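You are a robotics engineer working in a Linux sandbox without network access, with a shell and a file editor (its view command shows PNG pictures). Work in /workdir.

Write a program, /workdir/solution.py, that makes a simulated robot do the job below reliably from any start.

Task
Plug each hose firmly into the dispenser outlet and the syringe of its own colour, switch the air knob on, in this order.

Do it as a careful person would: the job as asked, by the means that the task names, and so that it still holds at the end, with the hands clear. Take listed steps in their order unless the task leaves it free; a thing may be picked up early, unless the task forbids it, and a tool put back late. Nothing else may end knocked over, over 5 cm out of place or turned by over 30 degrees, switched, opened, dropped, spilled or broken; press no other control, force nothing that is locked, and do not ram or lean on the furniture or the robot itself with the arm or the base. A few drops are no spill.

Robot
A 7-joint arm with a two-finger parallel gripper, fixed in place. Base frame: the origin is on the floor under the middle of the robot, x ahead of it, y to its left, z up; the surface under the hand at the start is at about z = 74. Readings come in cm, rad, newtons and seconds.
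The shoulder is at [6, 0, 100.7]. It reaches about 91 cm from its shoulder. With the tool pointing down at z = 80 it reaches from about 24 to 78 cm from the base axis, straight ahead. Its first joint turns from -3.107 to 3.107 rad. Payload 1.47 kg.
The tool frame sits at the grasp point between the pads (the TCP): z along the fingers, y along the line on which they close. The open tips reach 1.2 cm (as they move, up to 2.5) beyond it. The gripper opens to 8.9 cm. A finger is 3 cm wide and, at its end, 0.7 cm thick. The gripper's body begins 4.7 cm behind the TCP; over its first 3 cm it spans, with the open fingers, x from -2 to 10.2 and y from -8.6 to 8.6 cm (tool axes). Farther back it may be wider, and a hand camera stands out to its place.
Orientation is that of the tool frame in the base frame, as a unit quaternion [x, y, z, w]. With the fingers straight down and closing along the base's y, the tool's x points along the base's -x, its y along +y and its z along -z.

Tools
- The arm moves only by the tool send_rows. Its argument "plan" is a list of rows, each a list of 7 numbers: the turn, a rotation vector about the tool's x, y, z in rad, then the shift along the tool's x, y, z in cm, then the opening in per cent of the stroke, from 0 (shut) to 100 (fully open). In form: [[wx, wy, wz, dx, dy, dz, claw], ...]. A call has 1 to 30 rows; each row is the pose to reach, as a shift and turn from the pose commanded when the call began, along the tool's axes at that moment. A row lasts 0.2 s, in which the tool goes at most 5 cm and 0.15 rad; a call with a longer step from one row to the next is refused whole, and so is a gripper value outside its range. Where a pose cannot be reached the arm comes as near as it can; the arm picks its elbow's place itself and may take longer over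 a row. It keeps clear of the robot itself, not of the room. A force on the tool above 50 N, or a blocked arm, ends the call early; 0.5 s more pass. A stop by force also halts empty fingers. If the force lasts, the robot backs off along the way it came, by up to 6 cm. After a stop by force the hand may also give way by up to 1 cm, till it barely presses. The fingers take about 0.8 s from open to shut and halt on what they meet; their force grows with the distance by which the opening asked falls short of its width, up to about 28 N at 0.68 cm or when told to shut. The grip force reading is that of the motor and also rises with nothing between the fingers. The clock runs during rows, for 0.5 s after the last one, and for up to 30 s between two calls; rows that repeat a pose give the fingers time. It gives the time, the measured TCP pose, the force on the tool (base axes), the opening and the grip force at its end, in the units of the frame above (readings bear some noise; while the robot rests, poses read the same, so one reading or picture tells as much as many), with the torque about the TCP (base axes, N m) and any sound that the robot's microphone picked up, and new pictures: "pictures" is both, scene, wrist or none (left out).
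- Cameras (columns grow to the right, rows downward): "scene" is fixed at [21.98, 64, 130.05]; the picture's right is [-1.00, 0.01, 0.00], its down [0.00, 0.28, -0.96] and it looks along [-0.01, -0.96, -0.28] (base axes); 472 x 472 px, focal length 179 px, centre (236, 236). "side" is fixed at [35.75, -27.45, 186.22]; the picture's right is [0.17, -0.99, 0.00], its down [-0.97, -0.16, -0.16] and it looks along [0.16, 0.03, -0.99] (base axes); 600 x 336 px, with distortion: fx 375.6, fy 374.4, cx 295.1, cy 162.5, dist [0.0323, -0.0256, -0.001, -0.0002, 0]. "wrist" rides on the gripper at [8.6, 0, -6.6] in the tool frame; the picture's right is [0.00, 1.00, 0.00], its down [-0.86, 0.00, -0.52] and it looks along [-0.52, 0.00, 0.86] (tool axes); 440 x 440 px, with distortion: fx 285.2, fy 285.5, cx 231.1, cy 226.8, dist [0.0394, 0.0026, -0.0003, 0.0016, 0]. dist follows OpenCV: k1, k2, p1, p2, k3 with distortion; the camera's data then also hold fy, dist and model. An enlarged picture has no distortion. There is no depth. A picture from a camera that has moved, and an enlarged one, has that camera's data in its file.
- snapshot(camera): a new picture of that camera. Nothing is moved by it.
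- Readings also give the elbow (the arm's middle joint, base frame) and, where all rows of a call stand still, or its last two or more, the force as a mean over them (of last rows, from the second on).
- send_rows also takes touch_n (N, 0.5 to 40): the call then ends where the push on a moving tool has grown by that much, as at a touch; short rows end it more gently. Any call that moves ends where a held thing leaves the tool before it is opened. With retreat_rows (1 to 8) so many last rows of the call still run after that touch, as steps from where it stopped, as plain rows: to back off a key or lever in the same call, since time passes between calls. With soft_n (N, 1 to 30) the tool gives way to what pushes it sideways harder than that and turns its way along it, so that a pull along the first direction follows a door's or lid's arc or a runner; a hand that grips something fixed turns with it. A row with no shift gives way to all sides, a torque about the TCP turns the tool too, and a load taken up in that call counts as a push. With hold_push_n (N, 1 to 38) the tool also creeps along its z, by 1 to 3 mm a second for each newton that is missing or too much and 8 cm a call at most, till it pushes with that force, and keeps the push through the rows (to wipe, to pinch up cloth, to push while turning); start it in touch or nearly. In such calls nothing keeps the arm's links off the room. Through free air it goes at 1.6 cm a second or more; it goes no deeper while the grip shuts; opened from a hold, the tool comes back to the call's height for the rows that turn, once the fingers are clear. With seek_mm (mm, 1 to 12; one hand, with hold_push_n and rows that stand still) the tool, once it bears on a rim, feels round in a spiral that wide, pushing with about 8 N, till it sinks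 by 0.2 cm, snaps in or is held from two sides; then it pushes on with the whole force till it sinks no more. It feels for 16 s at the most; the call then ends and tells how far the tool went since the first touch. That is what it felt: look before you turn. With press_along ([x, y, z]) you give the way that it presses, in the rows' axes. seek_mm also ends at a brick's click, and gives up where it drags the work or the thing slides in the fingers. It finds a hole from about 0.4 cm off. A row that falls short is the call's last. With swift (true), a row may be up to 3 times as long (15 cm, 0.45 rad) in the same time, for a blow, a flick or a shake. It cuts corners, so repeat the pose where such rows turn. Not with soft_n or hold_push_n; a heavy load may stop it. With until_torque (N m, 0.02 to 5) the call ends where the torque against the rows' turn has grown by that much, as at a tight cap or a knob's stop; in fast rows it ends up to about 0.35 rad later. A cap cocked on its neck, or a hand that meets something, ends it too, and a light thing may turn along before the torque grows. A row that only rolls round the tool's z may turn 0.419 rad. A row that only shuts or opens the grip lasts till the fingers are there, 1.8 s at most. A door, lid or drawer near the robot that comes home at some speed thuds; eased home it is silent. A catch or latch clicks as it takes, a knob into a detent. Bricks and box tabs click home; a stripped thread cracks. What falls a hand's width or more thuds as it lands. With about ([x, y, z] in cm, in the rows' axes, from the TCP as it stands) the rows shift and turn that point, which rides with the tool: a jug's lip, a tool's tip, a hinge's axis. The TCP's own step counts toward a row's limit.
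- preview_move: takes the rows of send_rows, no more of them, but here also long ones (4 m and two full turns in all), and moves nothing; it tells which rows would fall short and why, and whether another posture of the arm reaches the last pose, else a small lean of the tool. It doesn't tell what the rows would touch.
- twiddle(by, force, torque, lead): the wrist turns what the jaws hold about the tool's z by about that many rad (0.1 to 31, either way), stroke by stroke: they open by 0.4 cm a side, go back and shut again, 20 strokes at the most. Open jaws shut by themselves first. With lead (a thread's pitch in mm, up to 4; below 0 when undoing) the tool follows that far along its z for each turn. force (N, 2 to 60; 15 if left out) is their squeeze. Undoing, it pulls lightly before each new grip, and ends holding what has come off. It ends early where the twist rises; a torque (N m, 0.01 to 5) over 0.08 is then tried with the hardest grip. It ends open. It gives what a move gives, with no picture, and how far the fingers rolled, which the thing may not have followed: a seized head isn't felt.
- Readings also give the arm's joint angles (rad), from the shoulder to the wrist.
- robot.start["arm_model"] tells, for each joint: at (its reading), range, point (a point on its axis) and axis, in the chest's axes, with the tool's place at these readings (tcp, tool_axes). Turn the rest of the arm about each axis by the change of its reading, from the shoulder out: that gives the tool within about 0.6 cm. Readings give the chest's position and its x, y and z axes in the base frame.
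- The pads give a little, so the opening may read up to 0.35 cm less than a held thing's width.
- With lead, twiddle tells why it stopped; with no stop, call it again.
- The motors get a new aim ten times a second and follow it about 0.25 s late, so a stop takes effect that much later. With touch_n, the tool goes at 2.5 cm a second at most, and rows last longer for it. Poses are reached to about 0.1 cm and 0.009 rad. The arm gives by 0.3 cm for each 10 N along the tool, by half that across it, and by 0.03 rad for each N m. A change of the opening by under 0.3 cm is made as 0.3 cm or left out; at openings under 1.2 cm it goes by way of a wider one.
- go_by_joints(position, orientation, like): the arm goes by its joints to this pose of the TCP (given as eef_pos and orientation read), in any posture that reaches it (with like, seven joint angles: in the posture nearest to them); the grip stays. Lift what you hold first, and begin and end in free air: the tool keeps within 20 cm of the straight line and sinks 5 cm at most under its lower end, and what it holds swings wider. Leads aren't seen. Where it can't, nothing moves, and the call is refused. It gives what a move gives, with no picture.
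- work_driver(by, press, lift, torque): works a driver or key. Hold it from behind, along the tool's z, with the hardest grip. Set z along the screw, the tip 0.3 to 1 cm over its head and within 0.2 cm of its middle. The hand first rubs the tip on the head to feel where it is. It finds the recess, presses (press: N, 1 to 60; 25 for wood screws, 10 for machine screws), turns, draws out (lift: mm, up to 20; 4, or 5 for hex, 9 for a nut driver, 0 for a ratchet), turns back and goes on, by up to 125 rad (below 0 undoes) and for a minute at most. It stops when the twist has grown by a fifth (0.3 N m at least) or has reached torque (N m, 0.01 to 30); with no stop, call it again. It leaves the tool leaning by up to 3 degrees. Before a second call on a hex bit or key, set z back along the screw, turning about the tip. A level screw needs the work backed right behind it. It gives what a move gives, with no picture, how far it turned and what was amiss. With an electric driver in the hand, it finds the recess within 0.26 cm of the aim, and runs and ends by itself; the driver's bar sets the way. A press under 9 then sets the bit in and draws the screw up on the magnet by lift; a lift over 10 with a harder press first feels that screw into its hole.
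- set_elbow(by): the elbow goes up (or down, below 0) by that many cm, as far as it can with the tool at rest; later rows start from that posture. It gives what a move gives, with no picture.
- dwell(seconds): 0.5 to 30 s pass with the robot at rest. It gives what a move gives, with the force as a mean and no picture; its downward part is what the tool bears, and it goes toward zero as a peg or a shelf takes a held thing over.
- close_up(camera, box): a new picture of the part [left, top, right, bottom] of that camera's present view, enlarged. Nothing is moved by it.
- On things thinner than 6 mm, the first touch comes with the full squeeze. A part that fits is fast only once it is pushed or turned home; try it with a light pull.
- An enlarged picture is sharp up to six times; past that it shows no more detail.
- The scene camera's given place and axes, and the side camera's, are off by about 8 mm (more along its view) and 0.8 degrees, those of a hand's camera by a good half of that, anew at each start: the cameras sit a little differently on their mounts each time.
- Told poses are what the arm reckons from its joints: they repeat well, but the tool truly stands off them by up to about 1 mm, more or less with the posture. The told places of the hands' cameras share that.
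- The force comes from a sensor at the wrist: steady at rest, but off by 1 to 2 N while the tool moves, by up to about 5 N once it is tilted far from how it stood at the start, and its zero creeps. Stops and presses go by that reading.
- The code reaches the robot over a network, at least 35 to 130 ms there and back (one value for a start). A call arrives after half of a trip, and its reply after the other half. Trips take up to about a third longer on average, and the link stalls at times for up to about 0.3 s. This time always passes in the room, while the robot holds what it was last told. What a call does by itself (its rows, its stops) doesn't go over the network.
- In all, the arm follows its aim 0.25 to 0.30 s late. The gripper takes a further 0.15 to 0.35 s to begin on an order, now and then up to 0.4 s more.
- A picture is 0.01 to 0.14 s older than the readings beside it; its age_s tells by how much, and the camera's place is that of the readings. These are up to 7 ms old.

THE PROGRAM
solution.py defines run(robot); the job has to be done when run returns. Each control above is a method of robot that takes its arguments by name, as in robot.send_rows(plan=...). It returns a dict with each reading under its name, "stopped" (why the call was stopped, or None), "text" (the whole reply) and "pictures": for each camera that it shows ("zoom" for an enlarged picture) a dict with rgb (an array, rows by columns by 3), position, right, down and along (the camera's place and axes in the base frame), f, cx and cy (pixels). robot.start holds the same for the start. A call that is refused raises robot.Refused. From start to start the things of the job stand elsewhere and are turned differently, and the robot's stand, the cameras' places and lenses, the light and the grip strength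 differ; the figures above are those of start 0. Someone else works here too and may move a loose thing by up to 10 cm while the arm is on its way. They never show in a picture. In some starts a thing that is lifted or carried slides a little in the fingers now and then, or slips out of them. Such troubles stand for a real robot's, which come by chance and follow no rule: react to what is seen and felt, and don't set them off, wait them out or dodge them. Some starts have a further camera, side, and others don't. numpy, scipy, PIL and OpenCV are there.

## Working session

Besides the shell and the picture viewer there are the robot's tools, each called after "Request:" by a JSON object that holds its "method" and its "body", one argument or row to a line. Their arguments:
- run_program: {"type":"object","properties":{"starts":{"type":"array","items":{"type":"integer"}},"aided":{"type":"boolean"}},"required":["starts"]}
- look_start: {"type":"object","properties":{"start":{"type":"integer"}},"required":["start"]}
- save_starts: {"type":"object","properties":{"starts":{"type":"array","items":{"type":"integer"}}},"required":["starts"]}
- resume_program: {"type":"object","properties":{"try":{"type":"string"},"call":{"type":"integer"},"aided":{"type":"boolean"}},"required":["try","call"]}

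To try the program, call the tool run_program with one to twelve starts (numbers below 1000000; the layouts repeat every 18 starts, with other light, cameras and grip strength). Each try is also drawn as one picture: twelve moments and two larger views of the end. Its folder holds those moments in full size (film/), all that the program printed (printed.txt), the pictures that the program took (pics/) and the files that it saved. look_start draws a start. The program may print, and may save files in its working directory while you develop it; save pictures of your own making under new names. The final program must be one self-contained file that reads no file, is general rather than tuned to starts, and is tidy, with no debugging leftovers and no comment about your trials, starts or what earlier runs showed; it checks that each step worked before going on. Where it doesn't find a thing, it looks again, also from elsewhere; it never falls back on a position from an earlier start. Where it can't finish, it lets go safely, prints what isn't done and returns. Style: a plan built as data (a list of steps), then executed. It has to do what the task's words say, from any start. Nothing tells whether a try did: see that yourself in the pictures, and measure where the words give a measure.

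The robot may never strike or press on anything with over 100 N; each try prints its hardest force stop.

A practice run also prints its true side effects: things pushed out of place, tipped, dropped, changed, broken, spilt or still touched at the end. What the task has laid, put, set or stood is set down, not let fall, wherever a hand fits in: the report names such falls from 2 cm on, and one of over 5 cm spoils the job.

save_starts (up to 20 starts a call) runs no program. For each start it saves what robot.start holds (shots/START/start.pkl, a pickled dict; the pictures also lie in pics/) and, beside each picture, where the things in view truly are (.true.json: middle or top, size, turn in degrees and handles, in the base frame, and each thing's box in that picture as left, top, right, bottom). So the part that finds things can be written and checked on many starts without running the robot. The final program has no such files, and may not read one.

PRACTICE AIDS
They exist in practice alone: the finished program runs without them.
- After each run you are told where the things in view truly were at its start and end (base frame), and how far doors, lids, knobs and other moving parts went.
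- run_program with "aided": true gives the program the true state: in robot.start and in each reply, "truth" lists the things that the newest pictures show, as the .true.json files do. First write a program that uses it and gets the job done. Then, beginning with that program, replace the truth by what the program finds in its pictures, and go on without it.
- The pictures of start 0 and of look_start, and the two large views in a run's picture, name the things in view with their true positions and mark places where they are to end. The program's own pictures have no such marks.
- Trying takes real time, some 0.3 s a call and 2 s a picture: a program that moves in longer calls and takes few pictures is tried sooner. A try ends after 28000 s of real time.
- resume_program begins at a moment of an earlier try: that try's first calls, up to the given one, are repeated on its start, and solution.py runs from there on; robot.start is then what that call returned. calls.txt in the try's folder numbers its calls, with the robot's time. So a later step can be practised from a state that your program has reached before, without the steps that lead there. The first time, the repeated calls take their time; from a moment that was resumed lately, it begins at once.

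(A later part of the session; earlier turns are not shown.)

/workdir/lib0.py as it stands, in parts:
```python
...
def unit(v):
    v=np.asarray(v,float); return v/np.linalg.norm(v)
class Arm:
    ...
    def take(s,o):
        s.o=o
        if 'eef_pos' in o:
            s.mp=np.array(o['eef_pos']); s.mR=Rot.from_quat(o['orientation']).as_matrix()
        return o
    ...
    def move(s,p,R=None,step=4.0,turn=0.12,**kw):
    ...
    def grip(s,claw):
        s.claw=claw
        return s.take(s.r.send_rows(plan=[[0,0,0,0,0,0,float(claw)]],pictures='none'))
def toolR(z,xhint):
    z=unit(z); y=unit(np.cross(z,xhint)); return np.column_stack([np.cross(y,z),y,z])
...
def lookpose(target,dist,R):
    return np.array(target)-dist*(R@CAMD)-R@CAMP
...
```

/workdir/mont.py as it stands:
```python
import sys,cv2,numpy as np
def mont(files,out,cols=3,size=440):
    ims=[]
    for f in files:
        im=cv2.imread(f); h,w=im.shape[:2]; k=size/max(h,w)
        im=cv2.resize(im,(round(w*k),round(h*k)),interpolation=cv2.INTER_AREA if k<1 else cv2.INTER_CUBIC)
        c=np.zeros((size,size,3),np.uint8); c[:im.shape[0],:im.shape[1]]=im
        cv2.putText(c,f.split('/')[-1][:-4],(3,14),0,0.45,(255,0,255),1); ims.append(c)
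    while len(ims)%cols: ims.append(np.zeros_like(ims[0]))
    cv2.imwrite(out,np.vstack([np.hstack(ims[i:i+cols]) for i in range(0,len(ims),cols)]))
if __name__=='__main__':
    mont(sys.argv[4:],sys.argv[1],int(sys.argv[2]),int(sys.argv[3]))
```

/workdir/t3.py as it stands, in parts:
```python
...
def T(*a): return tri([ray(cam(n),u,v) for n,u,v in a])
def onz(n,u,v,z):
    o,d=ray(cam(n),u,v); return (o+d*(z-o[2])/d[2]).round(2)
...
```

```bash
cd /workdir; cat > t4.py <<'E'
import pickle,json,numpy as np
np.set_printoptions(precision=1,suppress=True,linewidth=200)
yaw={0:0,3:0,10:0,7:90}
L={}
for s in range(18):
    d=pickle.load(open(f'shots/{s}/start.pkl','rb'))
    th=json.load(open(f'shots/{s}/pics/000_wrist.true.json'))['things']
    k=np.array([t for t in th if t['name']=='air knob'][0]['centre'])
    a=np.radians(yaw.get(s,45)); R=np.array([[np.cos(a),np.sin(a)],[-np.sin(a),np.cos(a)]])
    w=d['pictures']['wrist']
    print(s,np.round(d['joint angles'],2).tolist(),d['arm_model']['point'][0],d['chest position'],'base uv',R@(np.array([6,0])-k[:2]),'f',w['f'],w['rgb'].shape, (w['position']-d['eef_pos']))
    pl=[(t['name'][0],R@(np.array(t['centre'][:2])-k[:2]),(t['yaw']+90-yaw.get(s,45)+180)%360-180) for t in th if 'plug' in t['name']]
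    print('     ',' '.join(f'{n}{p}{y:.0f}' for n,p,y in pl))
    L[s]=dict(knob=k,yaw=yaw.get(s,45),plugs=pl,model=d['arm_model'],eef=d['eef_pos'])
pickle.dump(L,open('layouts.pkl','wb'))
E
python3 t4.py
cat >> t3.py <<'E'
print('sill corner',T(('000_side',437,195),('000_scene',172,222)))
for z in (90,95,100,105): print(z,onz('000_side',437,195,z),onz('000_side',428,330,z),onz('000_side',535,210,z))
print('table corner',onz('000_side',490,18,74),onz('000_side',470,190,74))
E
python3 t3.py | tail -6
```

```text
0 [-1.46, -1.05, 0.76, 2.01, 0.69, 1.93, 2.41] [6.0, 0.0, 0.0] [0.0, 0.0, 100.7] base uv [-63.6  11.1] f 285.2 (440, 440, 3) [-8.7  0.   6.6]
      y[-24.2  17.6]88 y[-25.9 -30.8]-92 g[-15.7   0.5]98 g[ -9.2 -47.5]-82 r[-19.6  21.4]94 r[-16.3 -26.9]-86
1 [1.34, -0.04, 0.01, 1.57, 0.0, 1.61, -1.79] [6.0, 0.0, 0.0] [0.01, 0.0, 100.72] base uv [-60.4 -13.2] f 285.2 (440, 440, 3) [-8.6  0.   6.7]
      y[-16.7  16.5]89 y[-17.9 -31.9]-91 g[-20.7   9.3]88 g[-22.  -39.1]-92 r[-6.2  6.6]95 r[ -2.3 -41.6]-85
2 [1.2, -0.67, -0.68, 1.9, -0.41, 1.78, -2.6] [6.0, 0.0, 0.0] [-0.02, 0.0, 100.7] base uv [-60.4  -3.1] f 285.2 (440, 440, 3) [-8.6  0.   6.6]
      y[-27.6  12.1]95 y[-23.8 -36.1]-85 g[-8.4  4. ]76 g[-19.  -42.9]-106 r[-22.5  14.7]101 r[-12.4 -30.8]-72
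3 [-0.49, -0.2, -0.25, 1.85, -0.05, 1.49, 2.41] [6.0, 0.0, 0.0] [0.0, -0.01, 100.68] base uv [-63.6  11.1] f 285.2 (440, 440, 3) [-8.6  0.1  6.7]
      y[-28.1   2.2]96 y[-22.8 -45.9]-84 g[-15.1  16.1]80 g[-23.2 -31.6]-105 r[-11.9   5.5]87 r[-14.3 -42.9]-93
4 [1.2, -0.61, -0.67, 2.04, -0.36, 1.6, -2.52] [6.0, 0.0, 0.0] [0.03, -0.0, 100.7] base uv [-60.4   1.8] f 285.2 (440, 440, 3) [-8.6 -0.   6.6]
      y[-24.7  15.1]99 y[-17.4 -32.8]-81 g[-17.6  -1.2]94 g[ -8.7 -48.6]-81 r[-12.7   2.8]88 r[-15.4 -44.8]-93
5 [0.88, -0.17, 0.0, 1.76, 0.0, 1.55, -2.26] [6.0, 0.0, 0.0] [-0.0, 0.0, 100.7] base uv [-60.3   6.9] f 285.2 (440, 440, 3) [-8.7  0.   6.6]
      y[-22.1   1.5]97 y[-16.4 -46.7]-83 g[-17.9  -2.1]94 g[ -8.8 -49.8]-79 r[-8.5 18.8]78 r[-17.6 -27.9]-97
6 [-1.39, -0.85, 0.76, 1.99, 0.56, 1.8, 2.45] [6.0, 0.0, 0.0] [0.01, -0.01, 100.7] base uv [-65.3   1.8] f 285.2 (440, 440, 3) [-8.7  0.   6.7]
      y[-24.   -2.8]94 y[-17.5 -50.4]-83 g[-21.1   8.1]92 g[-18.3 -39.5]-80 r[-12.6   1. ]99 r[ -4.9 -46.9]-81
7 [1.89, -0.15, 0.03, 1.56, 0.0, 1.74, -1.23] [6.0, 0.0, 0.0] [-0.01, 0.0, 100.68] base uv [-64.6   5.1] f 285.2 (440, 440, 3) [-9.   0.   6.5]
      y[-23.4  11. ]89 y[-23.9 -37.4]-91 g[-9.1 -0.6]95 g[ -4.5 -48.8]-85 r[-7.3  6.9]100 r[  1.2 -40.8]-79
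8 [-0.56, -0.3, 0.07, 1.9, 0.02, 1.54, 2.64] [6.0, 0.0, 0.0] [-0.0, 0.01, 100.71] base uv [-60.3   6.9] f 285.2 (440, 440, 3) [-8.6  0.   6.6]
      y[-10.5   1.8]78 y[-20.9 -45.5]-102 g[-22.3  10.4]89 g[-22.7 -38. ]-91 r[-12.4  19. ]86 r[-15.8 -29.3]-94
9 [0.6, -0.13, 0.0, 1.52, 0.0, 1.76, -2.54] [6.0, 0.0, 0.0] [-0.0, -0.01, 100.7] base uv [-65.3   1.8] f 285.2 (440, 440, 3) [-8.6 -0.   6.7]
      y[-23.1  21.2]85 y[-24.5 -27.1]-90 g[-20.3  10.5]88 g[-22.8 -37.5]-96 r[-4.7 11.3]77 r[-15.8 -35.8]-103
10 [-0.63, -0.46, 0.0, 1.96, 0.0, 1.63, 2.52] [6.0, 0.0, 0.0] [0.01, -0.01, 100.7] base uv [-48.6  -8.9] f 285.2 (440, 440, 3) [-8.6  0.   6.7]
      y[-26.5   1.9]81 y[-24.7 -46.5]-88 g[-26.   16.4]92 g[-20.6 -31.6]-84 r[-20.7  15. ]96 r[-15.4 -33.1]-84
11 [1.26, -0.68, -0.63, 2.08, -0.38, 1.64, -2.43] [6.0, 0.0, 0.0] [-0.0, 0.01, 100.68] base uv [-55.4  -3.2] f 285.2 (440, 440, 3) [-8.6  0.   6.6]
      y[-27.1  17.3]93 y[-24.5 -31.1]-87 g[-9.9  7.2]80 g[-18.2 -40.5]-100 r[-14.   10.7]94 r[-11.3 -37.6]-88
12 [1.02, -0.08, 0.0, 1.47, 0.0, 1.75, -2.12] [6.0, 0.0, 0.0] [0.0, -0.01, 100.71] base uv [-60.4 -13.2] f 285.2 (440, 440, 3) [-8.6 -0.   6.6]
      y[-24.2  10.6]91 y[-23.4 -37.8]-89 g[-17.1  17.3]95 g[-13.3 -31.1]-88 r[-5.5  9.5]82 r[-12.  -38.7]-99
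13 [-1.67, -0.72, 0.82, 1.63, 0.56, 1.98, 2.4] [6.0, 0.0, 0.0] [-0.0, 0.01, 100.68] base uv [-60.4  -3.1] f 285.2 (440, 440, 3) [-8.6  0.1  6.6]
      y[-25.4  -0.6]104 y[-13.4 -47.3]-80 g[-12.1  18.6]80 g[-20.9 -28.7]-104 r[-13.9   6.9]82 r[-21.1 -41. ]-99
14 [1.15, -0.49, -0.67, 1.86, -0.3, 1.67, -2.63] [6.0, 0.0, 0.0] [0.0, -0.0, 100.7] base uv [-55.4   1.9] f 285.2 (440, 440, 3) [-8.7 -0.   6.7]
      y[-24.3  14.6]94 y[-24.  -33.7]-90 g[-25.   22.2]96 g[-19.4 -25.5]-86 r[-11.    5.6]77 r[-21.8 -41.6]-103
15 [1.16, -0.43, -0.68, 1.85, -0.26, 1.63, -2.63] [6.0, 0.0, 0.0] [-0.0, -0.02, 100.69] base uv [-55.4  -8.1] f 285.2 (440, 440, 3) [-8.6 -0.   6.7]
      y[-26.2   9.1]90 y[-26.  -39.2]-90 g[-5.7  6.4]80 g[-18.7 -39. ]-99 r[-13.    0.4]93 r[ -7.9 -47. ]-86
16 [1.2, -0.61, -0.65, 1.83, -0.36, 1.81, -2.59] [6.0, 0.0, 0.0] [-0.0, -0.0, 100.7] base uv [-60.3   6.9] f 285.2 (440, 440, 3) [-8.7  0.   6.7]
      y[-23.5   6.9]87 y[-26.4 -41.4]-93 g[-16.1   1.5]87 g[-19. -47.]-93 r[-18.  19.]93 r[-15.7 -29.3]-87
17 [0.99, -0.48, -0.33, 2.07, -0.15, 1.53, -2.44] [6.0, 0.0, 0.0] [0.01, -0.01, 100.69] base uv [-60.3  -8.1] f 285.2 (440, 440, 3) [-8.6 -0.1  6.6]
      y[-20.8  20.6]83 y[-26.5 -27.5]-97 g[-8.4  7.4]93 g[ -5.9 -40.9]-87 r[-13.2  12.9]94 r[-10.1 -35.4]-86
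sill corner (array([ 54.45, -53.23, 106.74]), [np.float64(8.29), np.float64(8.29)])
90 [ 48.9  -61.94  90.  ] [ 16.13 -63.14  90.  ] [ 49.19 -86.55  90.  ]
95 [ 48.22 -60.14  95.  ] [ 17.15 -61.28  95.  ] [ 48.49 -83.48  95.  ]
100 [ 47.54 -58.35 100.  ] [ 18.17 -59.43 100.  ] [ 47.8  -80.41 100.  ]
105 [ 46.85 -56.56 105.  ] [ 19.19 -57.57 105.  ] [ 47.1  -77.34 105.  ]
table corner [110.41 -78.17  74.  ] [ 54.19 -77.13  74.  ]
```

```bash
cd /workdir; cat >> lib0.py <<'E'
class Kin:
    def __init__(s,start):
        m=start['arm_model']; s.at=np.array(m['at']); s.lim=np.array(m['range'])
        C=np.array(start['chest axes']).T; c=np.array(start['chest position'])
        s.pt=np.array(m['point'])@C.T+c; s.ax=np.array([unit(a) for a in m['axis']])@C.T
        s.tcp=C@np.array(m['tcp'])+c; s.R0=Rot.from_matrix(C@np.array(m['tool_axes']).T).as_matrix()
    def fk(s,q):
        turns=Rot.from_rotvec(s.ax*(q-s.at)[:,None]).as_matrix()
        R=np.eye(3); t=np.zeros(3); pts=[]; axs=[]
        for T,p,a in zip(turns,s.pt,s.ax):
            pts.append(R@p+t); axs.append(R@a)
            t=t+R@(p-T@p); R=R@T
        return R@s.tcp+t,R@s.R0,np.array(pts),np.array(axs)
    def ik(s,p,R,q0,pref=None,n=80):
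        q=np.array(q0,float); lo,hi=s.lim[:,0]+0.03,s.lim[:,1]-0.03
        for i in range(n):
            P,Q,pts,axs=s.fk(q)
            e=np.r_[(p-P)/30,Rot.from_matrix(R@Q.T).as_rotvec()]
            J=np.vstack([np.cross(axs,P-pts).T/30,axs.T])
            Ji=J.T@np.linalg.inv(J@J.T+1e-3*np.eye(6))
            dq=Ji@e
            if i<n-15:
                g=-0.2*q*np.array([0,0,1,0,0.3,0,0.05])
                dq+=(np.eye(7)-Ji@J)@g
            elif np.linalg.norm(e)<1e-4: break
            q=np.clip(q+dq*min(1,0.3/(np.abs(dq).max()+1e-9)),lo,hi)
        return q,np.linalg.norm(e)
    def natural(s,p,R):
        az=np.arctan2(p[1],p[0]-6); psi=np.arctan2(R[1,1],R[0,1])+np.pi/2
        j7=(az-psi+np.pi)%(2*np.pi)-np.pi
        return s.ik(p,R,[az,-0.2,0,1.2,0,1.3,np.clip(j7,-2.9,2.9)])
def frame(head,pitch):
    """tool x (camera) towards head; pitch>0 swings the fingers towards head"""
    f=np.array([np.cos(head),np.sin(head),0]); up=np.array([0,0,1.])
    return toolR(-np.cos(pitch)*up+np.sin(pitch)*f,f*np.cos(pitch)+up*np.sin(pitch))
E
cat > t5.py <<'E'
from lib0 import *
np.set_printoptions(precision=2,suppress=True,linewidth=200)
L=pickle.load(open('layouts.pkl','rb'))
for s in (0,1,6,7,10,15):
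    d=pickle.load(open(f'shots/{s}/start.pkl','rb')); K=Kin(d); l=L[s]; a=np.radians(l['yaw'])
    w=d['pictures']['wrist']; Rt=np.array(d['arm_model']['tool_axes']).T
    print(s,Rt.T@(w['position']-d['eef_pos']),np.round(Rt.T@w['along'],4).tolist(),np.round(Rt.T@w['right'],4).tolist(),w['cx'],w['cy'],w['dist'])
    W=lambda u,v,z:np.array([l['knob'][0]+u*np.cos(a)-v*np.sin(a),l['knob'][1]+u*np.sin(a)+v*np.cos(a),z])
    for nm,p,R in [('out r',W(-7.5,4,80.5),frame(a,0.3)),('out g',W(-7.5,-8,80.5),frame(a,0.3)),
                   ('out r hose',W(-7.5,4,80.5),frame(a+np.pi,-0.2)),('out g hose',W(-7.5,-8,80.5),frame(a+np.pi,-0.2)),
                   ('syr g',W(-6.6,-20,91),frame(a,1.3)),('syr y',W(-6.6,-33.5,91),frame(a,1.3)),('syr g90',W(-6.6,-20,91),frame(a,1.57)),
                   ('knob',W(0,0,86),frame(a,0))]:
        q,e=K.natural(p,R); print('   ',nm,q,round(e,3))
E
python3 t5.py
```

```text
0 [ 8.65  0.01 -6.66] [-0.5168, 0.0005, 0.8562] [0.0002, 1.0, -0.0005] 231.1 226.8 [ 0.04  0.   -0.    0.    0.  ]
    out r [-0.16  0.4   0.04  2.14  0.08  0.31 -0.21] 0.0
    out g [-0.41  0.47  0.08  2.01  0.18  0.38 -0.51] 0.0
    out r hose [-0.07  0.43 -0.06  2.04  0.11  0.47  2.93] 0.0
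    out g hose [-0.31  0.5  -0.04  1.91  0.16  0.54  2.67] 0.0
    syr g [ 1.51 -1.99 -1.19  1.97  1.04 -0.79 -2.91] 0.004
    syr y [-0.98  0.67  0.18  1.66  1.84  0.79 -2.37] 0.0
    syr g90 [ 1.32 -1.99 -1.43  2.12  0.68 -0.4  -2.62] 0.044
    knob [-0.18  0.71  0.    1.34 -0.    1.09 -0.17] 0.0
1 [ 8.63  0.02 -6.67] [-0.5169, -0.0014, 0.8561] [0.0, 1.0, 0.0016] 231.1 226.8 [ 0.04  0.   -0.    0.    0.  ]
    out r [ 1.19  0.38 -0.08  2.16 -0.21  0.32  0.52] 0.0
    out g [ 0.91  0.31 -0.03  2.27 -0.08  0.25  0.18] 0.0
    out r hose [ 1.08  0.41  0.04  2.07 -0.17  0.48 -2.68] 0.0
    out g hose [ 0.83  0.34  0.06  2.19 -0.09  0.42 -2.97] 0.0
    syr g [ 0.54  0.5   0.    2.57 -0.25 -1.23  0.02] 0.0
    syr y [ 2.22 -1.99 -1.37  2.41  0.64 -0.94 -2.42] 0.001
    syr g90 [ 0.57  0.77 -0.02  2.43 -0.22 -1.63 -0.  ] 0.003
    knob [ 1.    0.6  -0.    1.52  0.    1.02  0.21] 0.0
6 [ 8.68 -0.01 -6.66] [-0.5186, 0.0014, 0.8551] [0.0008, 1.0, -0.0011] 231.1 226.8 [ 0.04  0.   -0.    0.    0.  ]
    out r [ 0.83  0.43 -0.01  2.09 -0.02  0.32  0.06] 0.0
    out g [ 0.57  0.45  0.04  2.05  0.1   0.35 -0.27] 0.0
    out r hose [ 0.72  0.46  0.1   1.99 -0.11  0.49 -3.02] 0.001
    out g hose [ 0.66  0.48 -0.06  1.95  0.12  0.51  2.87] 0.0
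    syr g [ 2.38 -1.99 -1.3   2.2   0.67 -0.9  -2.51] 0.003
    syr y [ 0.02  0.52  0.08  1.88  2.09  0.78 -2.51] 0.0
    syr g90 [ 2.22 -1.99 -1.6   2.31  0.06 -0.62 -2.07] 0.034
    knob [ 0.76  0.74  0.    1.29 -0.    1.11 -0.03] 0.0
7 [ 8.96  0.   -6.47] [-0.5172, 0.0005, 0.856] [0.0005, 1.0, -0.0003] 231.1 226.8 [ 0.04  0.   -0.    0.    0.  ]
    out r [ 1.55  0.41  0.01  2.12  0.01  0.31 -0.03] 0.0
    out g [ 1.28  0.45  0.06  2.05  0.13  0.35 -0.36] 0.0
    out r hose [ 1.69  0.44 -0.14  2.02  0.13  0.48  3.02] 0.003
    out g hose [ 1.38  0.48 -0.05  1.95  0.14  0.52  2.8 ] 0.0
    syr g [ 3.02 -1.92 -1.33  2.16  0.76 -0.8  -2.53] 0.148
    syr y [ 0.72  0.56  0.11  1.82  2.    0.79 -2.47] 0.0
    syr g90 [ 2.95 -1.99 -1.55  2.27  0.22 -0.53 -2.21] 0.049
    knob [ 1.49  0.72  0.    1.33 -0.    1.1  -0.08] 0.0
10 [ 8.62  0.01 -6.66] [-0.5167, 0.0005, 0.8562] [0.001, 1.0, 0.0] 231.1 226.8 [ 0.04  0.   -0.    0.    0.  ]
    out r [ 0.31  0.07 -0.04  2.61 -0.43  0.19  0.69] 0.0
    out g [ 0.02  0.01 -0.    2.71 -0.04  0.12  0.06] 0.0
    out r hose [ 0.3   0.08  0.01  2.55 -0.19  0.32 -2.66] 0.0
    out g hose [-0.04  0.02  0.06  2.63 -0.02  0.28 -3.02] 0.077
    syr g [ 1.2  -1.99 -1.57  2.94  0.43 -1.18 -2.17] 0.0
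    syr y [ 0.89 -1.71 -1.48  2.68  0.83 -0.6  -2.36] 0.0
    syr g90 [ 0.97 -1.99 -2.03  2.97 -0.21 -0.86 -2.04] 0.004
    knob [ 0.18  0.21 -0.    2.1   0.    0.83  0.18] 0.0
15 [ 8.62 -0.04 -6.68] [-0.5183, 0.0003, 0.8552] [0.0007, 1.0, 0.0001] 231.1 226.8 [ 0.04  0.   -0.    0.    0.  ]
    out r [ 1.1   0.22 -0.07  2.4  -0.25  0.23  0.49] 0.0
    out g [ 0.79  0.18 -0.    2.47 -0.    0.18  0.01] 0.0
    out r hose [ 1.01  0.24  0.03  2.32 -0.15  0.38 -2.75] 0.0
    out g hose [ 0.54  0.21  0.23  2.39 -0.13  0.35 -3.02] 0.021
    syr g [ 2.23 -1.99 -1.5   2.71  0.41 -1.16 -2.18] 0.0
    syr y [ 2.   -1.99 -1.35  2.43  0.89 -0.84 -2.63] 0.001
    syr g90 [ 2.06 -1.99 -1.86  2.75 -0.2  -0.92 -1.93] 0.002
    knob [ 0.93  0.41 -0.    1.82  0.    0.91  0.15] 0.0
```

```bash
cd /workdir; cat lib0.py > solution.py; cat >> solution.py <<'E'
def proj(c,P):
    d=np.array(P)-c['position']; z=d@c['along']
    return c['cx']+c['f']*(d@c['right'])/z, c['cy']+c['f']*(d@c['down'])/z
def run(robot):
    a=Arm(robot); K=Kin(robot.start)
    tr=robot.start['truth']
    k=np.array([t for t in tr if t['name']=='air knob'][0]['centre'])
    yw=[t['yaw'] for t in tr if t['name']=='yellow hose plug'][0]
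    al=np.radians(45*round(yw/45))
    print(al)
    W=lambda u,v,z:np.array([k[0]+u*np.cos(al)-v*np.sin(al),k[1]+u*np.sin(al)+v*np.cos(al),z])
    def gbj(p,R):
        q,e=K.natural(p,R); print('want',q.round(2),e)
        try:
            o=a.take(robot.go_by_joints(position=[float(x) for x in p],orientation=[float(x) for x in Rot.from_matrix(R).as_quat()],like=[float(x) for x in q]))
            print(o['text']); a.p=a.mp.copy(); a.R=a.mR.copy()
        except robot.Refused as ex: print('refused',ex)
    R=frame(al,0.54)
    gbj(lookpose(W(-15,-14,74),55,R),R)
    robot.snapshot(camera='wrist')
    R=frame(al-0.3,0.3)
    print(a.move(lookpose(W(-8,-33,76),34,R),R,pictures='wrist')['text'])
    R=frame(al+0.6,0.5)
    print(a.move(lookpose(W(-8,-33,76),38,R),R,pictures='wrist')['text'])
    R=frame(al+0.2,0.8)
    print(a.move(lookpose(W(-6,4,76),34,R),R,pictures='wrist')['text'])
    if abs(k[0]-46.5)<0.2:
        for hd in (0.9,0,-0.7):
          for cl in (100,18):
            a.grip(cl)
            R=frame(al+hd,0); o=a.move(W(-15,5,105),R)
            u,v=proj(robot.start['pictures']['scene'],W(-15,5,114))
            robot.close_up(camera='scene',box=[int(u-55),int(v-55),int(u+55),int(v+55)])
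E
```

```text
(no output)
```

Request:
{"method": "run_program", "body": {
  "starts": [0,1,2,7,15,17],
  "aided": true
}}

```text
start 0: the program ran to its end; ended at 14 s after 5 calls; force stops 0; side effects: none; picture: runs/003_start0/film.png
truly, at the start (base frame, cm): yellow hose middle [44.5, -17.7, 74.3]; yellow hose plug middle [45.4, 6.5, 74.7], turned -2.0 degrees; yellow hose plug middle [43.7, -41.9, 74.7], turned 178.0 degrees; green hose middle [57.1, -34.7, 74.3]; green hose plug middle [53.9, -10.6, 74.7], turned 8.0 degrees; green hose plug middle [60.4, -58.6, 74.7], turned -172.0 degrees; red hose middle [51.7, -13.8, 74.3]; red hose plug middle [50.0, 10.3, 74.7], turned 4.0 degrees; red hose plug middle [53.3, -38.0, 74.7], turned -176.0 degrees; air knob middle [69.6, -11.1, 84.2], turned to 0.0 degrees (shut 0.0, open 90.0); green bangle middle [47.0, 20.4, 74.4], turned 143.0 degrees; wide blue bangle middle [55.7, 20.4, 74.7], turned 124.0 degrees
truly, at the end (base frame, cm): yellow hose middle [44.5, -17.7, 74.3]; yellow hose plug middle [45.4, 6.5, 74.7], turned -2.0 degrees; yellow hose plug middle [43.7, -41.9, 74.7], turned 178.0 degrees; green hose middle [57.1, -34.7, 74.3]; green hose plug middle [53.9, -10.6, 74.7], turned 8.0 degrees; green hose plug middle [60.4, -58.6, 74.7], turned -172.0 degrees; red hose middle [51.7, -13.8, 74.3]; red hose plug middle [50.0, 10.3, 74.7], turned 4.0 degrees; red hose plug middle [53.3, -38.0, 74.7], turned -176.0 degrees; air knob middle [69.6, -11.1, 84.2], turned to 0.0 degrees (shut 0.0, open 90.0); wide blue bangle middle [55.7, 20.4, 74.7], turned 124.0 degrees; green bangle middle [47.0, 20.4, 74.4], turned 143.0 degrees; wide pink bangle middle [64.4,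 20.4, 75.0], turned 107.0 degrees; white bangle middle [73.1, 20.4, 74.4], turned 128.0 degrees
truly, parts that move: air knob turns from 0 (shut) to 90 (open) degrees: 0 at the start, 0 to 0 on the way, 0 at the end
0.0
want [-0.6  -0.2  -0.03  1.8   0.34  1.11 -0.71] 3.746388898940867e-05
clock: 4.2
eef_pos: [50.89, -25.05, 118.93]
orientation: [0.964, 0.002, 0.266, 0.0]
wrist_force: [-0.4, 0.0, -0.3]
ft_torque: [-0.02, -0.07, 0.02]
gripper_width: 8.88
grasp_force: 0.0
joint angles: [-0.627, -0.195, -0.007, 1.798, 0.344, 1.117, -0.721]
elbow: [5.5, 0.3, 130.5]
chest position: [0.0, 0.0, 100.7]
chest axes: [[1.0, 0.0, 0.0], [0.0, 1.0, 0.0], [0.0, 0.0, 1.0]]
clock: 6.8
eef_pos: [63.37, -44.75, 100.17]
orientation: [0.977, -0.15, 0.15, 0.022]
wrist_force: [-0.3, -0.1, 0.3]
ft_torque: [0.02, -0.01, 0.02]
gripper_width: 8.88
grasp_force: 0.0
joint angles: [-0.651, 0.742, -0.082, 0.97, 0.19, 1.157, -0.454]
elbow: [24.5, -14.71, 118.81]
joints allow a turn about the tool's z of: [3.665, -2.793]
chest position: [0.0, 0.0, 100.7]
chest axes: [[1.0, 0.0, 0.0], [0.0, 1.0, 0.0], [0.0, 0.0, 1.0]]
clock: 10.7
eef_pos: [59.08, -45.57, 104.02]
orientation: [0.926, 0.284, 0.24, -0.069]
wrist_force: [-0.5, 0.2, -0.1]
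ft_torque: [-0.04, -0.08, 0.0]
gripper_width: 8.88
grasp_force: 0.0
joint angles: [-0.696, 1.101, -1.152, 0.401, 1.538, 1.854, -1.522]
elbow: [23.71, -21.09, 112.01]
joints allow a turn about the tool's z of: [0.0, 0.0]
chest position: [0.0, 0.0, 100.7]
chest axes: [[1.0, 0.0, 0.0], [0.0, 1.0, 0.0], [0.0, 0.0, 1.0]]
clock: 13.6
eef_pos: [53.92, -9.08, 98.14]
orientation: [0.916, 0.09, 0.388, -0.036]
wrist_force: [0.1, -0.1, 0.2]
ft_torque: [-0.03, 0.04, 0.05]
gripper_width: 8.88
grasp_force: 0.0
joint angles: [1.429, 1.042, -1.984, 2.499, 1.759, 1.244, -1.538]
elbow: [14.21, 23.29, 117.31]
joints allow a turn about the tool's z of: [4.538, -1.571]
chest position: [0.0, 0.0, 100.7]
chest axes: [[1.0, 0.0001, 0.0], [-0.0001, 1.0, 0.0], [0.0, 0.0, 1.0]]

start 1: the program ran to its end; ended at 10 s after 5 calls; force stops 0; side effects: none; picture: runs/003_start1/film.png
truly, at the start (base frame, cm): yellow hose middle [32.6, 34.3, 74.3]; yellow hose plug middle [15.9, 51.9, 74.7], turned 44.0 degrees; yellow hose plug middle [49.3, 16.8, 74.7], turned -136.0 degrees; green hose middle [34.9, 26.3, 74.3]; green hose plug middle [18.2, 43.9, 74.7], turned 43.0 degrees; green hose plug middle [51.5, 8.8, 74.7], turned -137.0 degrees; red hose middle [47.2, 34.7, 74.6]; red hose plug middle [30.3, 52.3, 74.7], turned 50.0 degrees; red hose plug middle [67.2, 20.9, 74.7], turned -130.0 degrees; air knob middle [39.4, 52.0, 84.2], turned to 0.0 degrees (shut 0.0, open 90.0)
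truly, at the end (base frame, cm): yellow hose middle [32.6, 34.3, 74.3]; yellow hose plug middle [15.9, 51.9, 74.7], turned 44.0 degrees; yellow hose plug middle [49.3, 16.8, 74.7], turned -136.0 degrees; green hose middle [34.9, 26.3, 74.3]; green hose plug middle [18.2, 43.9, 74.7], turned 43.0 degrees; green hose plug middle [51.5, 8.8, 74.7], turned -137.0 degrees; red hose middle [47.2, 34.7, 74.6]; red hose plug middle [30.3, 52.3, 74.7], turned 50.0 degrees; red hose plug middle [67.2, 20.9, 74.7], turned -130.0 degrees; air knob middle [39.4, 52.0, 84.2], turned to 0.0 degrees (shut 0.0, open 90.0); wide blue bangle middle [7.3, 64.4, 74.7], turned 169.0 degrees; green bangle middle [1.1, 58.3, 74.4], turned -172.0 degrees; wide pink bangle middle [13.4, 70.6, 75.0], turned 152.0 degrees; white bangle middle [19.6, 76.7, 74.4], turned 173.0 degrees
truly, parts that move: air knob turns from 0 (shut) to 90 (open) degrees: 0 at the start, 0 to 0 on the way, 0 at the end
0.7853981633974483
want [ 0.76 -0.58 -0.    2.14  0.01  1.04 -0.03] 1.6917875435739706e-06
clock: 2.7
eef_pos: [36.01, 28.82, 118.9]
orientation: [0.89, 0.368, 0.247, -0.101]
wrist_force: [0.3, -0.5, 0.4]
ft_torque: [0.05, 0.09, 0.02]
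gripper_width: 8.9
grasp_force: 0.1
joint angles: [0.723, -0.585, 0.024, 2.145, 0.037, 1.04, -0.047]
elbow: [-2.91, -7.7, 127.99]
chest position: [0.01, 0.0, 100.72]
chest axes: [[1.0, 0.0, 0.0], [0.0, 1.0, 0.0], [0.0, 0.0, 1.0]]
clock: 5.3
eef_pos: [58.78, 23.96, 100.13]
orientation: [0.959, 0.239, 0.144, -0.036]
wrist_force: [-0.3, -0.3, 0.1]
ft_torque: [0.05, -0.03, -0.02]
gripper_width: 8.9
grasp_force: 0.1
joint angles: [0.559, 0.136, -0.145, 1.874, 0.054, 0.834, -0.103]
elbow: [14.21, 4.19, 128.99]
joints allow a turn about the tool's z of: [3.142, -2.967]
chest position: [0.01, 0.0, 100.72]
chest axes: [[1.0, 0.0, 0.0], [0.0, 1.0, 0.0], [0.0, 0.0, 1.0]]
clock: 7.7
eef_pos: [56.56, 20.38, 104.06]
orientation: [0.745, 0.619, 0.191, -0.161]
wrist_force: [-0.4, -0.1, 0.2]
ft_torque: [0.0, 0.0, -0.05]
gripper_width: 8.9
grasp_force: 0.1
joint angles: [0.367, 0.063, -0.157, 1.862, 0.545, 1.08, -1.405]
elbow: [12.81, 1.7, 129.61]
joints allow a turn about the tool's z of: [4.363, -1.571]
chest position: [0.01, 0.0, 100.72]
chest axes: [[1.0, 0.0, 0.0], [0.0, 1.0, 0.0], [0.0, 0.0, 1.0]]
clock: 10.5
eef_pos: [26.88, 42.38, 98.12]
orientation: [0.812, 0.436, 0.341, -0.185]
wrist_force: [-0.5, -0.8, 0.6]
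ft_torque: [0.03, 0.04, -0.03]
gripper_width: 8.9
grasp_force: 0.1
joint angles: [0.576, -0.374, 0.703, 2.677, 0.75, -0.016, -0.398]
elbow: [-1.69, -0.9, 129.38]
joints allow a turn about the tool's z of: [1.745, -4.189]
chest position: [0.01, 0.0, 100.72]
chest axes: [[1.0, 0.0001, 0.0], [-0.0001, 1.0, 0.0], [0.0, 0.0, 1.0]]

start 2: the program ran to its end; ended at 34 s after 23 calls; force stops 0; side effects: none; picture: runs/003_start2/film.png
truly, at the start (base frame, cm): yellow hose middle [36.8, 18.2, 74.3]; yellow hose plug middle [18.4, 33.9, 74.7], turned 50.0 degrees; yellow hose plug middle [55.2, 2.5, 74.7], turned -130.0 degrees; green hose middle [50.4, 21.4, 74.4]; green hose plug middle [37.7, 41.8, 74.7], turned 31.0 degrees; green hose plug middle [63.4, 1.1, 74.7], turned -151.0 degrees; red hose middle [39.7, 26.6, 74.4]; red hose plug middle [20.2, 39.4, 74.7], turned 56.0 degrees; red hose plug middle [59.5, 14.4, 74.7], turned -117.0 degrees; air knob middle [46.5, 44.9, 84.2], turned to 0.0 degrees (shut 0.0, open 90.0)
truly, at the end (base frame, cm): yellow hose middle [36.8, 18.2, 74.3]; yellow hose plug middle [18.4, 33.9, 74.7], turned 50.0 degrees; yellow hose plug middle [55.2, 2.5, 74.7], turned -130.0 degrees; green hose middle [50.4, 21.4, 74.4]; green hose plug middle [37.7, 41.8, 74.7], turned 31.0 degrees; green hose plug middle [63.4, 1.1, 74.7], turned -151.0 degrees; red hose middle [39.7, 26.6, 74.4]; red hose plug middle [20.2, 39.4, 74.7], turned 56.0 degrees; red hose plug middle [59.5, 14.4, 74.7], turned -117.0 degrees; air knob middle [46.5, 44.9, 84.2], turned to 0.0 degrees (shut 0.0, open 90.0); wide blue bangle middle [14.4, 57.3, 74.7], turned 169.0 degrees; green bangle middle [8.2, 51.2, 74.4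], turned -172.0 degrees; wide pink bangle middle [20.5, 63.5, 75.0], turned 152.0 degrees; white bangle middle [26.7, 69.6, 74.4], turned 173.0 degrees
truly, parts that move: air knob turns from 0 (shut) to 90 (open) degrees: 0 at the start, 0 to 0 on the way, 0 at the end
0.7853981633974483
want [ 0.52 -0.52 -0.05  2.09  0.16  1.06 -0.36] 2.093279437392225e-05
clock: 3.4
eef_pos: [43.18, 21.73, 118.91]
orientation: [0.89, 0.37, 0.247, -0.101]
wrist_force: [0.1, 0.2, 0.2]
ft_torque: [-0.04, 0.04, -0.01]
gripper_width: 8.87
grasp_force: 0.0
joint angles: [0.534, -0.52, -0.059, 2.093, 0.147, 1.058, -0.353]
elbow: [-2.52, -5.4, 128.7]
chest position: [-0.02, 0.0, 100.7]
chest axes: [[1.0, 0.0, 0.0], [0.0, 1.0, 0.0], [0.0, 0.0, 1.0]]
clock: 6.2
eef_pos: [65.8, 16.76, 100.04]
orientation: [0.96, 0.237, 0.146, -0.038]
wrist_force: [-0.1, 0.0, 0.5]
ft_torque: [-0.02, 0.01, 0.0]
gripper_width: 8.87
grasp_force: 0.0
joint angles: [0.4, 0.283, -0.168, 1.684, 0.155, 0.89, -0.319]
elbow: [18.39, 4.3, 127.42]
joints allow a turn about the tool's z of: [3.491, -2.793]
chest position: [-0.02, 0.0, 100.7]
chest axes: [[1.0, 0.0, 0.0], [0.0, 1.0, 0.0], [0.0, 0.0, 1.0]]
clock: 8.7
eef_pos: [63.56, 13.24, 104.04]
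orientation: [0.748, 0.617, 0.189, -0.157]
wrist_force: [0.3, 0.3, -0.1]
ft_torque: [-0.02, 0.05, 0.01]
gripper_width: 8.87
grasp_force: 0.0
joint angles: [0.094, 0.269, -0.049, 1.583, 0.532, 1.215, -1.501]
elbow: [18.8, 1.0, 127.5]
joints allow a turn about the tool's z of: [4.538, -1.571]
chest position: [-0.02, 0.0, 100.7]
chest axes: [[1.0, 0.0, 0.0], [0.0, 1.0, 0.0], [0.0, 0.0, 1.0]]
clock: 11.6
eef_pos: [33.85, 35.32, 98.19]
orientation: [0.811, 0.435, 0.343, -0.185]
wrist_force: [0.0, 0.2, 0.3]
ft_torque: [-0.05, 0.02, -0.01]
gripper_width: 8.87
grasp_force: 0.1
joint angles: [0.574, -0.429, 0.475, 2.679, 1.234, 0.12, -1.073]
elbow: [-2.0, -2.29, 129.3]
joints allow a turn about the tool's z of: [4.189, -4.014]
chest position: [-0.02, 0.0, 100.7]
chest axes: [[1.0, 0.0, 0.0], [0.0, 1.0, 0.0], [0.0, 0.0, 1.0]]

start 7: the program ran to its end; ended at 10 s after 5 calls; force stops 0; side effects: none; picture: runs/003_start7/film.png
truly, at the start (base frame, cm): yellow hose middle [24.3, 40.9, 74.3]; yellow hose plug middle [0.1, 41.2, 74.7], turned 89.0 degrees; yellow hose plug middle [48.5, 40.7, 74.7], turned -91.0 degrees; green hose middle [36.0, 56.2, 74.3]; green hose plug middle [11.7, 55.5, 74.7], turned 95.0 degrees; green hose plug middle [59.9, 60.1, 74.7], turned -85.0 degrees; red hose middle [29.3, 60.1, 74.8]; red hose plug middle [4.2, 57.3, 74.7], turned 100.0 degrees; red hose plug middle [51.9, 65.8, 74.7], turned -79.0 degrees; air knob middle [11.1, 64.6, 84.2], turned to 0.0 degrees (shut 0.0, open 90.0)
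truly, at the end (base frame, cm): yellow hose middle [24.3, 40.9, 74.3]; yellow hose plug middle [0.1, 41.2, 74.7], turned 89.0 degrees; yellow hose plug middle [48.5, 40.7, 74.7], turned -91.0 degrees; green hose middle [36.0, 56.2, 74.3]; green hose plug middle [11.7, 55.5, 74.7], turned 95.0 degrees; green hose plug middle [59.9, 60.1, 74.7], turned -85.0 degrees; red hose middle [29.3, 60.1, 74.8]; red hose plug middle [4.2, 57.3, 74.7], turned 100.0 degrees; red hose plug middle [51.9, 65.8, 74.7], turned -79.0 degrees; air knob middle [11.1, 64.6, 84.2], turned to 0.0 degrees (shut 0.0, open 90.0); wide blue bangle middle [-20.4, 50.7, 74.7], turned -146.0 degrees; green bangle middle [-20.4, 42.0, 74.4], turned -127.0 degrees; wide pink bangle middle [-20.4, 59.4, 75.0], turned -163.0 degrees; white bangle middle [-20.4, 68.1, 74.4], turned -142.0 degrees; white bangle middle [-29.2, 50.7, 74.4], turned -157.0 degrees
truly, parts that move: air knob turns from 0 (shut) to 90 (open) degrees: 0 at the start, 0 to 0 on the way, 0 at the end
1.5707963267948966
want [ 1.12 -0.28 -0.04  1.89  0.27  1.06 -0.56] 3.152753328408452e-05
clock: 1.8
eef_pos: [25.2, 45.78, 118.89]
orientation: [0.68, 0.683, 0.186, -0.19]
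wrist_force: [0.2, 1.0, 0.6]
ft_torque: [-0.17, 0.0, 0.0]
gripper_width: 8.87
grasp_force: 0.0
joint angles: [1.096, -0.276, -0.023, 1.883, 0.281, 1.072, -0.578]
elbow: [4.79, -2.71, 130.31]
chest position: [0.0, 0.0, 100.68]
chest axes: [[1.0, -0.0001, 0.0], [0.0001, 1.0, 0.0], [0.0, 0.0, 1.0]]
clock: 4.5
eef_pos: [44.69, 58.42, 100.29]
orientation: [0.798, 0.584, 0.123, -0.088]
wrist_force: [-0.3, 0.6, 0.5]
ft_torque: [-0.11, -0.04, -0.03]
gripper_width: 8.87
grasp_force: 0.2
joint angles: [1.004, 0.588, -0.065, 1.22, 0.143, 1.047, -0.361]
elbow: [17.39, 17.2, 122.2]
joints allow a turn about the tool's z of: [3.665, -2.967]
chest position: [-0.01, 0.0, 100.68]
chest axes: [[1.0, 0.0, 0.0], [0.0, 1.0, 0.0], [0.0, 0.0, 1.0]]
clock: 6.9
eef_pos: [45.7, 54.28, 104.24]
orientation: [0.453, 0.857, 0.119, -0.215]
wrist_force: [-0.3, 1.2, 0.9]
ft_torque: [-0.21, -0.08, 0.03]
gripper_width: 8.87
grasp_force: 0.0
joint angles: [0.649, 0.642, 0.222, 1.042, 0.358, 1.358, -1.405]
elbow: [22.61, 14.01, 121.1]
joints allow a turn about the tool's z of: [4.538, -1.745]
chest position: [-0.01, 0.0, 100.68]
chest axes: [[1.0, 0.0, 0.0], [0.0, 1.0, 0.0], [0.0, 0.0, 1.0]]
clock: 9.8
eef_pos: [9.05, 49.03, 98.07]
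orientation: [0.584, 0.711, 0.249, -0.301]
wrist_force: [-0.8, 2.0, 1.3]
ft_torque: [-0.35, -0.11, -0.05]
gripper_width: 8.87
grasp_force: 0.0
joint angles: [1.012, -0.283, 0.534, 2.512, 1.344, 0.274, -1.398]
elbow: [1.69, -1.9, 130.11]
joints allow a turn about the tool's z of: [4.363, -1.745]
chest position: [-0.01, 0.0, 100.68]
chest axes: [[1.0, 0.0, 0.0], [0.0, 1.0, 0.0], [0.0, 0.0, 1.0]]

start 15: the program ran to its end; ended at 12 s after 5 calls; force stops 0; side effects: none; picture: runs/003_start15/film.png
truly, at the start (base frame, cm): yellow hose middle [31.6, 15.8, 74.3]; yellow hose plug middle [14.4, 32.8, 74.7], turned 45.0 degrees; yellow hose plug middle [48.8, -1.2, 74.7], turned -135.0 degrees; green hose middle [42.0, 24.5, 74.4]; green hose plug middle [30.9, 45.4, 74.7], turned 35.0 degrees; green hose plug middle [53.8, 4.1, 74.7], turned -144.0 degrees; red hose middle [48.2, 20.8, 74.3]; red hose plug middle [29.9, 36.0, 74.7], turned 48.0 degrees; red hose plug middle [67.0, 6.1, 74.7], turned -131.0 degrees; air knob middle [39.4, 44.9, 84.2], turned to 0.0 degrees (shut 0.0, open 90.0)
truly, at the end (base frame, cm): yellow hose middle [31.6, 15.8, 74.3]; yellow hose plug middle [14.4, 32.8, 74.7], turned 45.0 degrees; yellow hose plug middle [48.8, -1.2, 74.7], turned -135.0 degrees; green hose middle [42.0, 24.5, 74.4]; green hose plug middle [30.9, 45.4, 74.7], turned 35.0 degrees; green hose plug middle [53.8, 4.1, 74.7], turned -144.0 degrees; red hose middle [48.2, 20.8, 74.3]; red hose plug middle [29.9, 36.0, 74.7], turned 48.0 degrees; red hose plug middle [67.0, 6.1, 74.7], turned -131.0 degrees; air knob middle [39.4, 44.9, 84.2], turned to 0.0 degrees (shut 0.0, open 90.0); wide blue bangle middle [7.3, 57.3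, 74.7], turned 169.0 degrees; green bangle middle [1.1, 51.2, 74.4], turned -172.0 degrees; wide pink bangle middle [13.4, 63.5, 75.0], turned 152.0 degrees; white bangle middle [19.6, 69.6, 74.4], turned 173.0 degrees
truly, parts that move: air knob turns from 0 (shut) to 90 (open) degrees: 0 at the start, 0 to 0 on the way, 0 at the end
0.7853981633974483
want [ 0.63 -0.73 -0.04  2.23  0.08  1.11 -0.21] 1.2341113569603799e-05
clock: 3.5
eef_pos: [36.05, 21.73, 118.92]
orientation: [0.891, 0.367, 0.247, -0.103]
wrist_force: [0.4, 0.1, -0.1]
ft_torque: [-0.01, 0.05, 0.01]
gripper_width: 8.88
grasp_force: 0.0
joint angles: [0.593, -0.728, -0.019, 2.227, 0.106, 1.114, -0.229]
elbow: [-6.81, -8.8, 126.09]
chest position: [-0.0, -0.02, 100.69]
chest axes: [[1.0, 0.0, 0.0], [0.0, 1.0, 0.0], [0.0, 0.0, 1.0]]
clock: 6.2
eef_pos: [58.83, 16.79, 100.17]
orientation: [0.959, 0.241, 0.146, -0.034]
wrist_force: [0.0, 0.0, 0.0]
ft_torque: [-0.01, 0.01, 0.0]
gripper_width: 8.88
grasp_force: 0.0
joint angles: [0.452, 0.056, -0.164, 1.972, 0.087, 0.822, -0.255]
elbow: [12.52, 2.19, 129.7]
joints allow a turn about the tool's z of: [3.316, -2.793]
chest position: [-0.0, -0.02, 100.69]
chest axes: [[1.0, 0.0, 0.0], [0.0, 1.0, 0.0], [0.0, 0.0, 1.0]]
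clock: 8.6
eef_pos: [56.61, 13.24, 104.09]
orientation: [0.745, 0.62, 0.19, -0.158]
wrist_force: [0.7, 0.3, -0.1]
ft_torque: [-0.02, 0.06, 0.04]
gripper_width: 8.88
grasp_force: 0.1
joint angles: [0.312, 0.031, -0.251, 1.883, 0.543, 1.155, -1.531]
elbow: [12.11, 0.6, 129.8]
joints allow a turn about the tool's z of: [4.538, -1.396]
chest position: [-0.0, -0.02, 100.69]
chest axes: [[1.0, 0.0, 0.0], [0.0, 1.0, 0.0], [0.0, 0.0, 1.0]]
clock: 11.6
eef_pos: [26.77, 35.13, 98.07]
orientation: [0.811, 0.438, 0.342, -0.184]
wrist_force: [0.5, -0.1, -0.3]
ft_torque: [0.04, 0.04, 0.05]
gripper_width: 8.88
grasp_force: 0.1
joint angles: [0.721, -0.627, 0.529, 2.854, 0.984, 0.106, -0.648]
elbow: [-5.9, -6.89, 127.1]
joints allow a turn about the tool's z of: [3.316, -4.014]
chest position: [-0.0, -0.02, 100.69]
chest axes: [[1.0, 0.0, 0.0], [0.0, 1.0, 0.0], [0.0, 0.0, 1.0]]

start 17: the program ran to its end; ended at 11 s after 5 calls; force stops 0; side effects: none; picture: runs/003_start17/film.png
truly, at the start (base frame, cm): yellow hose middle [28.6, 29.3, 74.3]; yellow hose plug middle [13.6, 48.3, 74.7], turned 38.0 degrees; yellow hose plug middle [43.6, 10.2, 74.7], turned -142.0 degrees; green hose middle [48.7, 30.5, 74.5]; green hose plug middle [31.7, 47.7, 74.7], turned 48.0 degrees; green hose plug middle [67.7, 15.3, 74.7], turned -132.0 degrees; red hose middle [42.6, 32.2, 74.3]; red hose plug middle [24.4, 48.2, 74.7], turned 49.0 degrees; red hose plug middle [60.8, 16.2, 74.7], turned -131.0 degrees; air knob middle [42.9, 48.4, 84.2], turned to 0.0 degrees (shut 0.0, open 90.0)
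truly, at the end (base frame, cm): yellow hose middle [28.6, 29.3, 74.3]; yellow hose plug middle [13.6, 48.3, 74.7], turned 38.0 degrees; yellow hose plug middle [43.6, 10.2, 74.7], turned -142.0 degrees; green hose middle [48.7, 30.5, 74.5]; green hose plug middle [31.7, 47.7, 74.7], turned 48.0 degrees; green hose plug middle [67.7, 15.3, 74.7], turned -132.0 degrees; red hose middle [42.6, 32.2, 74.3]; red hose plug middle [24.4, 48.2, 74.7], turned 49.0 degrees; red hose plug middle [60.8, 16.2, 74.7], turned -131.0 degrees; air knob middle [42.9, 48.4, 84.2], turned to 0.0 degrees (shut 0.0, open 90.0); wide blue bangle middle [10.8, 60.9, 74.7], turned 169.0 degrees; green bangle middle [4.7, 54.7, 74.4], turned -172.0 degrees; wide pink bangle middle [17.0, 67.0, 75.0], turned 152.0 degrees; white bangle middle [23.1, 73.2, 74.4], turned 173.0 degrees
truly, parts that move: air knob turns from 0 (shut) to 90 (open) degrees: 0 at the start, 0 to 0 on the way, 0 at the end
0.7853981633974483
want [ 0.64 -0.57 -0.03  2.13  0.08  1.05 -0.19] 1.162101338123004e-05
clock: 3.3
eef_pos: [39.55, 25.21, 118.89]
orientation: [0.891, 0.368, 0.247, -0.102]
wrist_force: [-0.6, -0.5, -0.4]
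ft_torque: [0.09, -0.07, 0.01]
gripper_width: 8.88
grasp_force: 0.1
joint angles: [0.618, -0.567, -0.014, 2.131, 0.096, 1.045, -0.204]
elbow: [-3.2, -6.6, 128.2]
chest position: [0.01, -0.01, 100.69]
chest axes: [[1.0, 0.0, 0.0], [0.0, 1.0, 0.0], [0.0, 0.0, 1.0]]
clock: 5.9
eef_pos: [62.24, 20.35, 100.18]
orientation: [0.959, 0.238, 0.147, -0.036]
wrist_force: [-0.4, -0.2, -0.4]
ft_torque: [0.04, -0.07, 0.02]
gripper_width: 8.88
grasp_force: 0.0
joint angles: [0.471, 0.199, -0.15, 1.794, 0.101, 0.853, -0.215]
elbow: [15.99, 4.2, 128.41]
joints allow a turn about the tool's z of: [3.316, -2.793]
chest position: [0.01, -0.01, 100.69]
chest axes: [[1.0, 0.0, 0.0], [0.0, 1.0, 0.0], [0.0, 0.0, 1.0]]
clock: 8.3
eef_pos: [60.06, 16.77, 104.11]
orientation: [0.745, 0.619, 0.191, -0.158]
wrist_force: [-0.1, 0.3, 0.0]
ft_torque: [-0.03, 0.0, 0.01]
gripper_width: 8.88
grasp_force: 0.0
joint angles: [0.218, 0.157, -0.096, 1.737, 0.543, 1.143, -1.464]
elbow: [15.59, 1.59, 128.8]
joints allow a turn about the tool's z of: [4.538, -1.571]
chest position: [0.01, -0.01, 100.69]
chest axes: [[1.0, 0.0, 0.0], [0.0, 1.0, 0.0], [0.0, 0.0, 1.0]]
clock: 11.1
eef_pos: [30.28, 38.78, 98.12]
orientation: [0.811, 0.438, 0.342, -0.184]
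wrist_force: [-0.1, -0.3, -0.6]
ft_torque: [0.09, -0.05, 0.02]
gripper_width: 8.88
grasp_force: 0.0
joint angles: [0.648, -0.396, 0.543, 2.69, 1.023, 0.026, -0.766]
elbow: [-1.38, -2.18, 129.49]
joints allow a turn about the tool's z of: [3.316, -4.014]
chest position: [0.01, -0.01, 100.69]
chest axes: [[1.0, 0.0, 0.0], [0.0, 1.0, 0.0], [0.0, 0.0, 1.0]]
```

```bash
cd /workdir; python3 mont.py v/a.png 4 440 $(for s in 1 7 15 17; do ls runs/003_start$s/pics/*.png | grep -v 000_; done); python3 mont.py v/b.png 3 470 runs/003_start2/pics/*zoom.png
```

```text
(no output)
```

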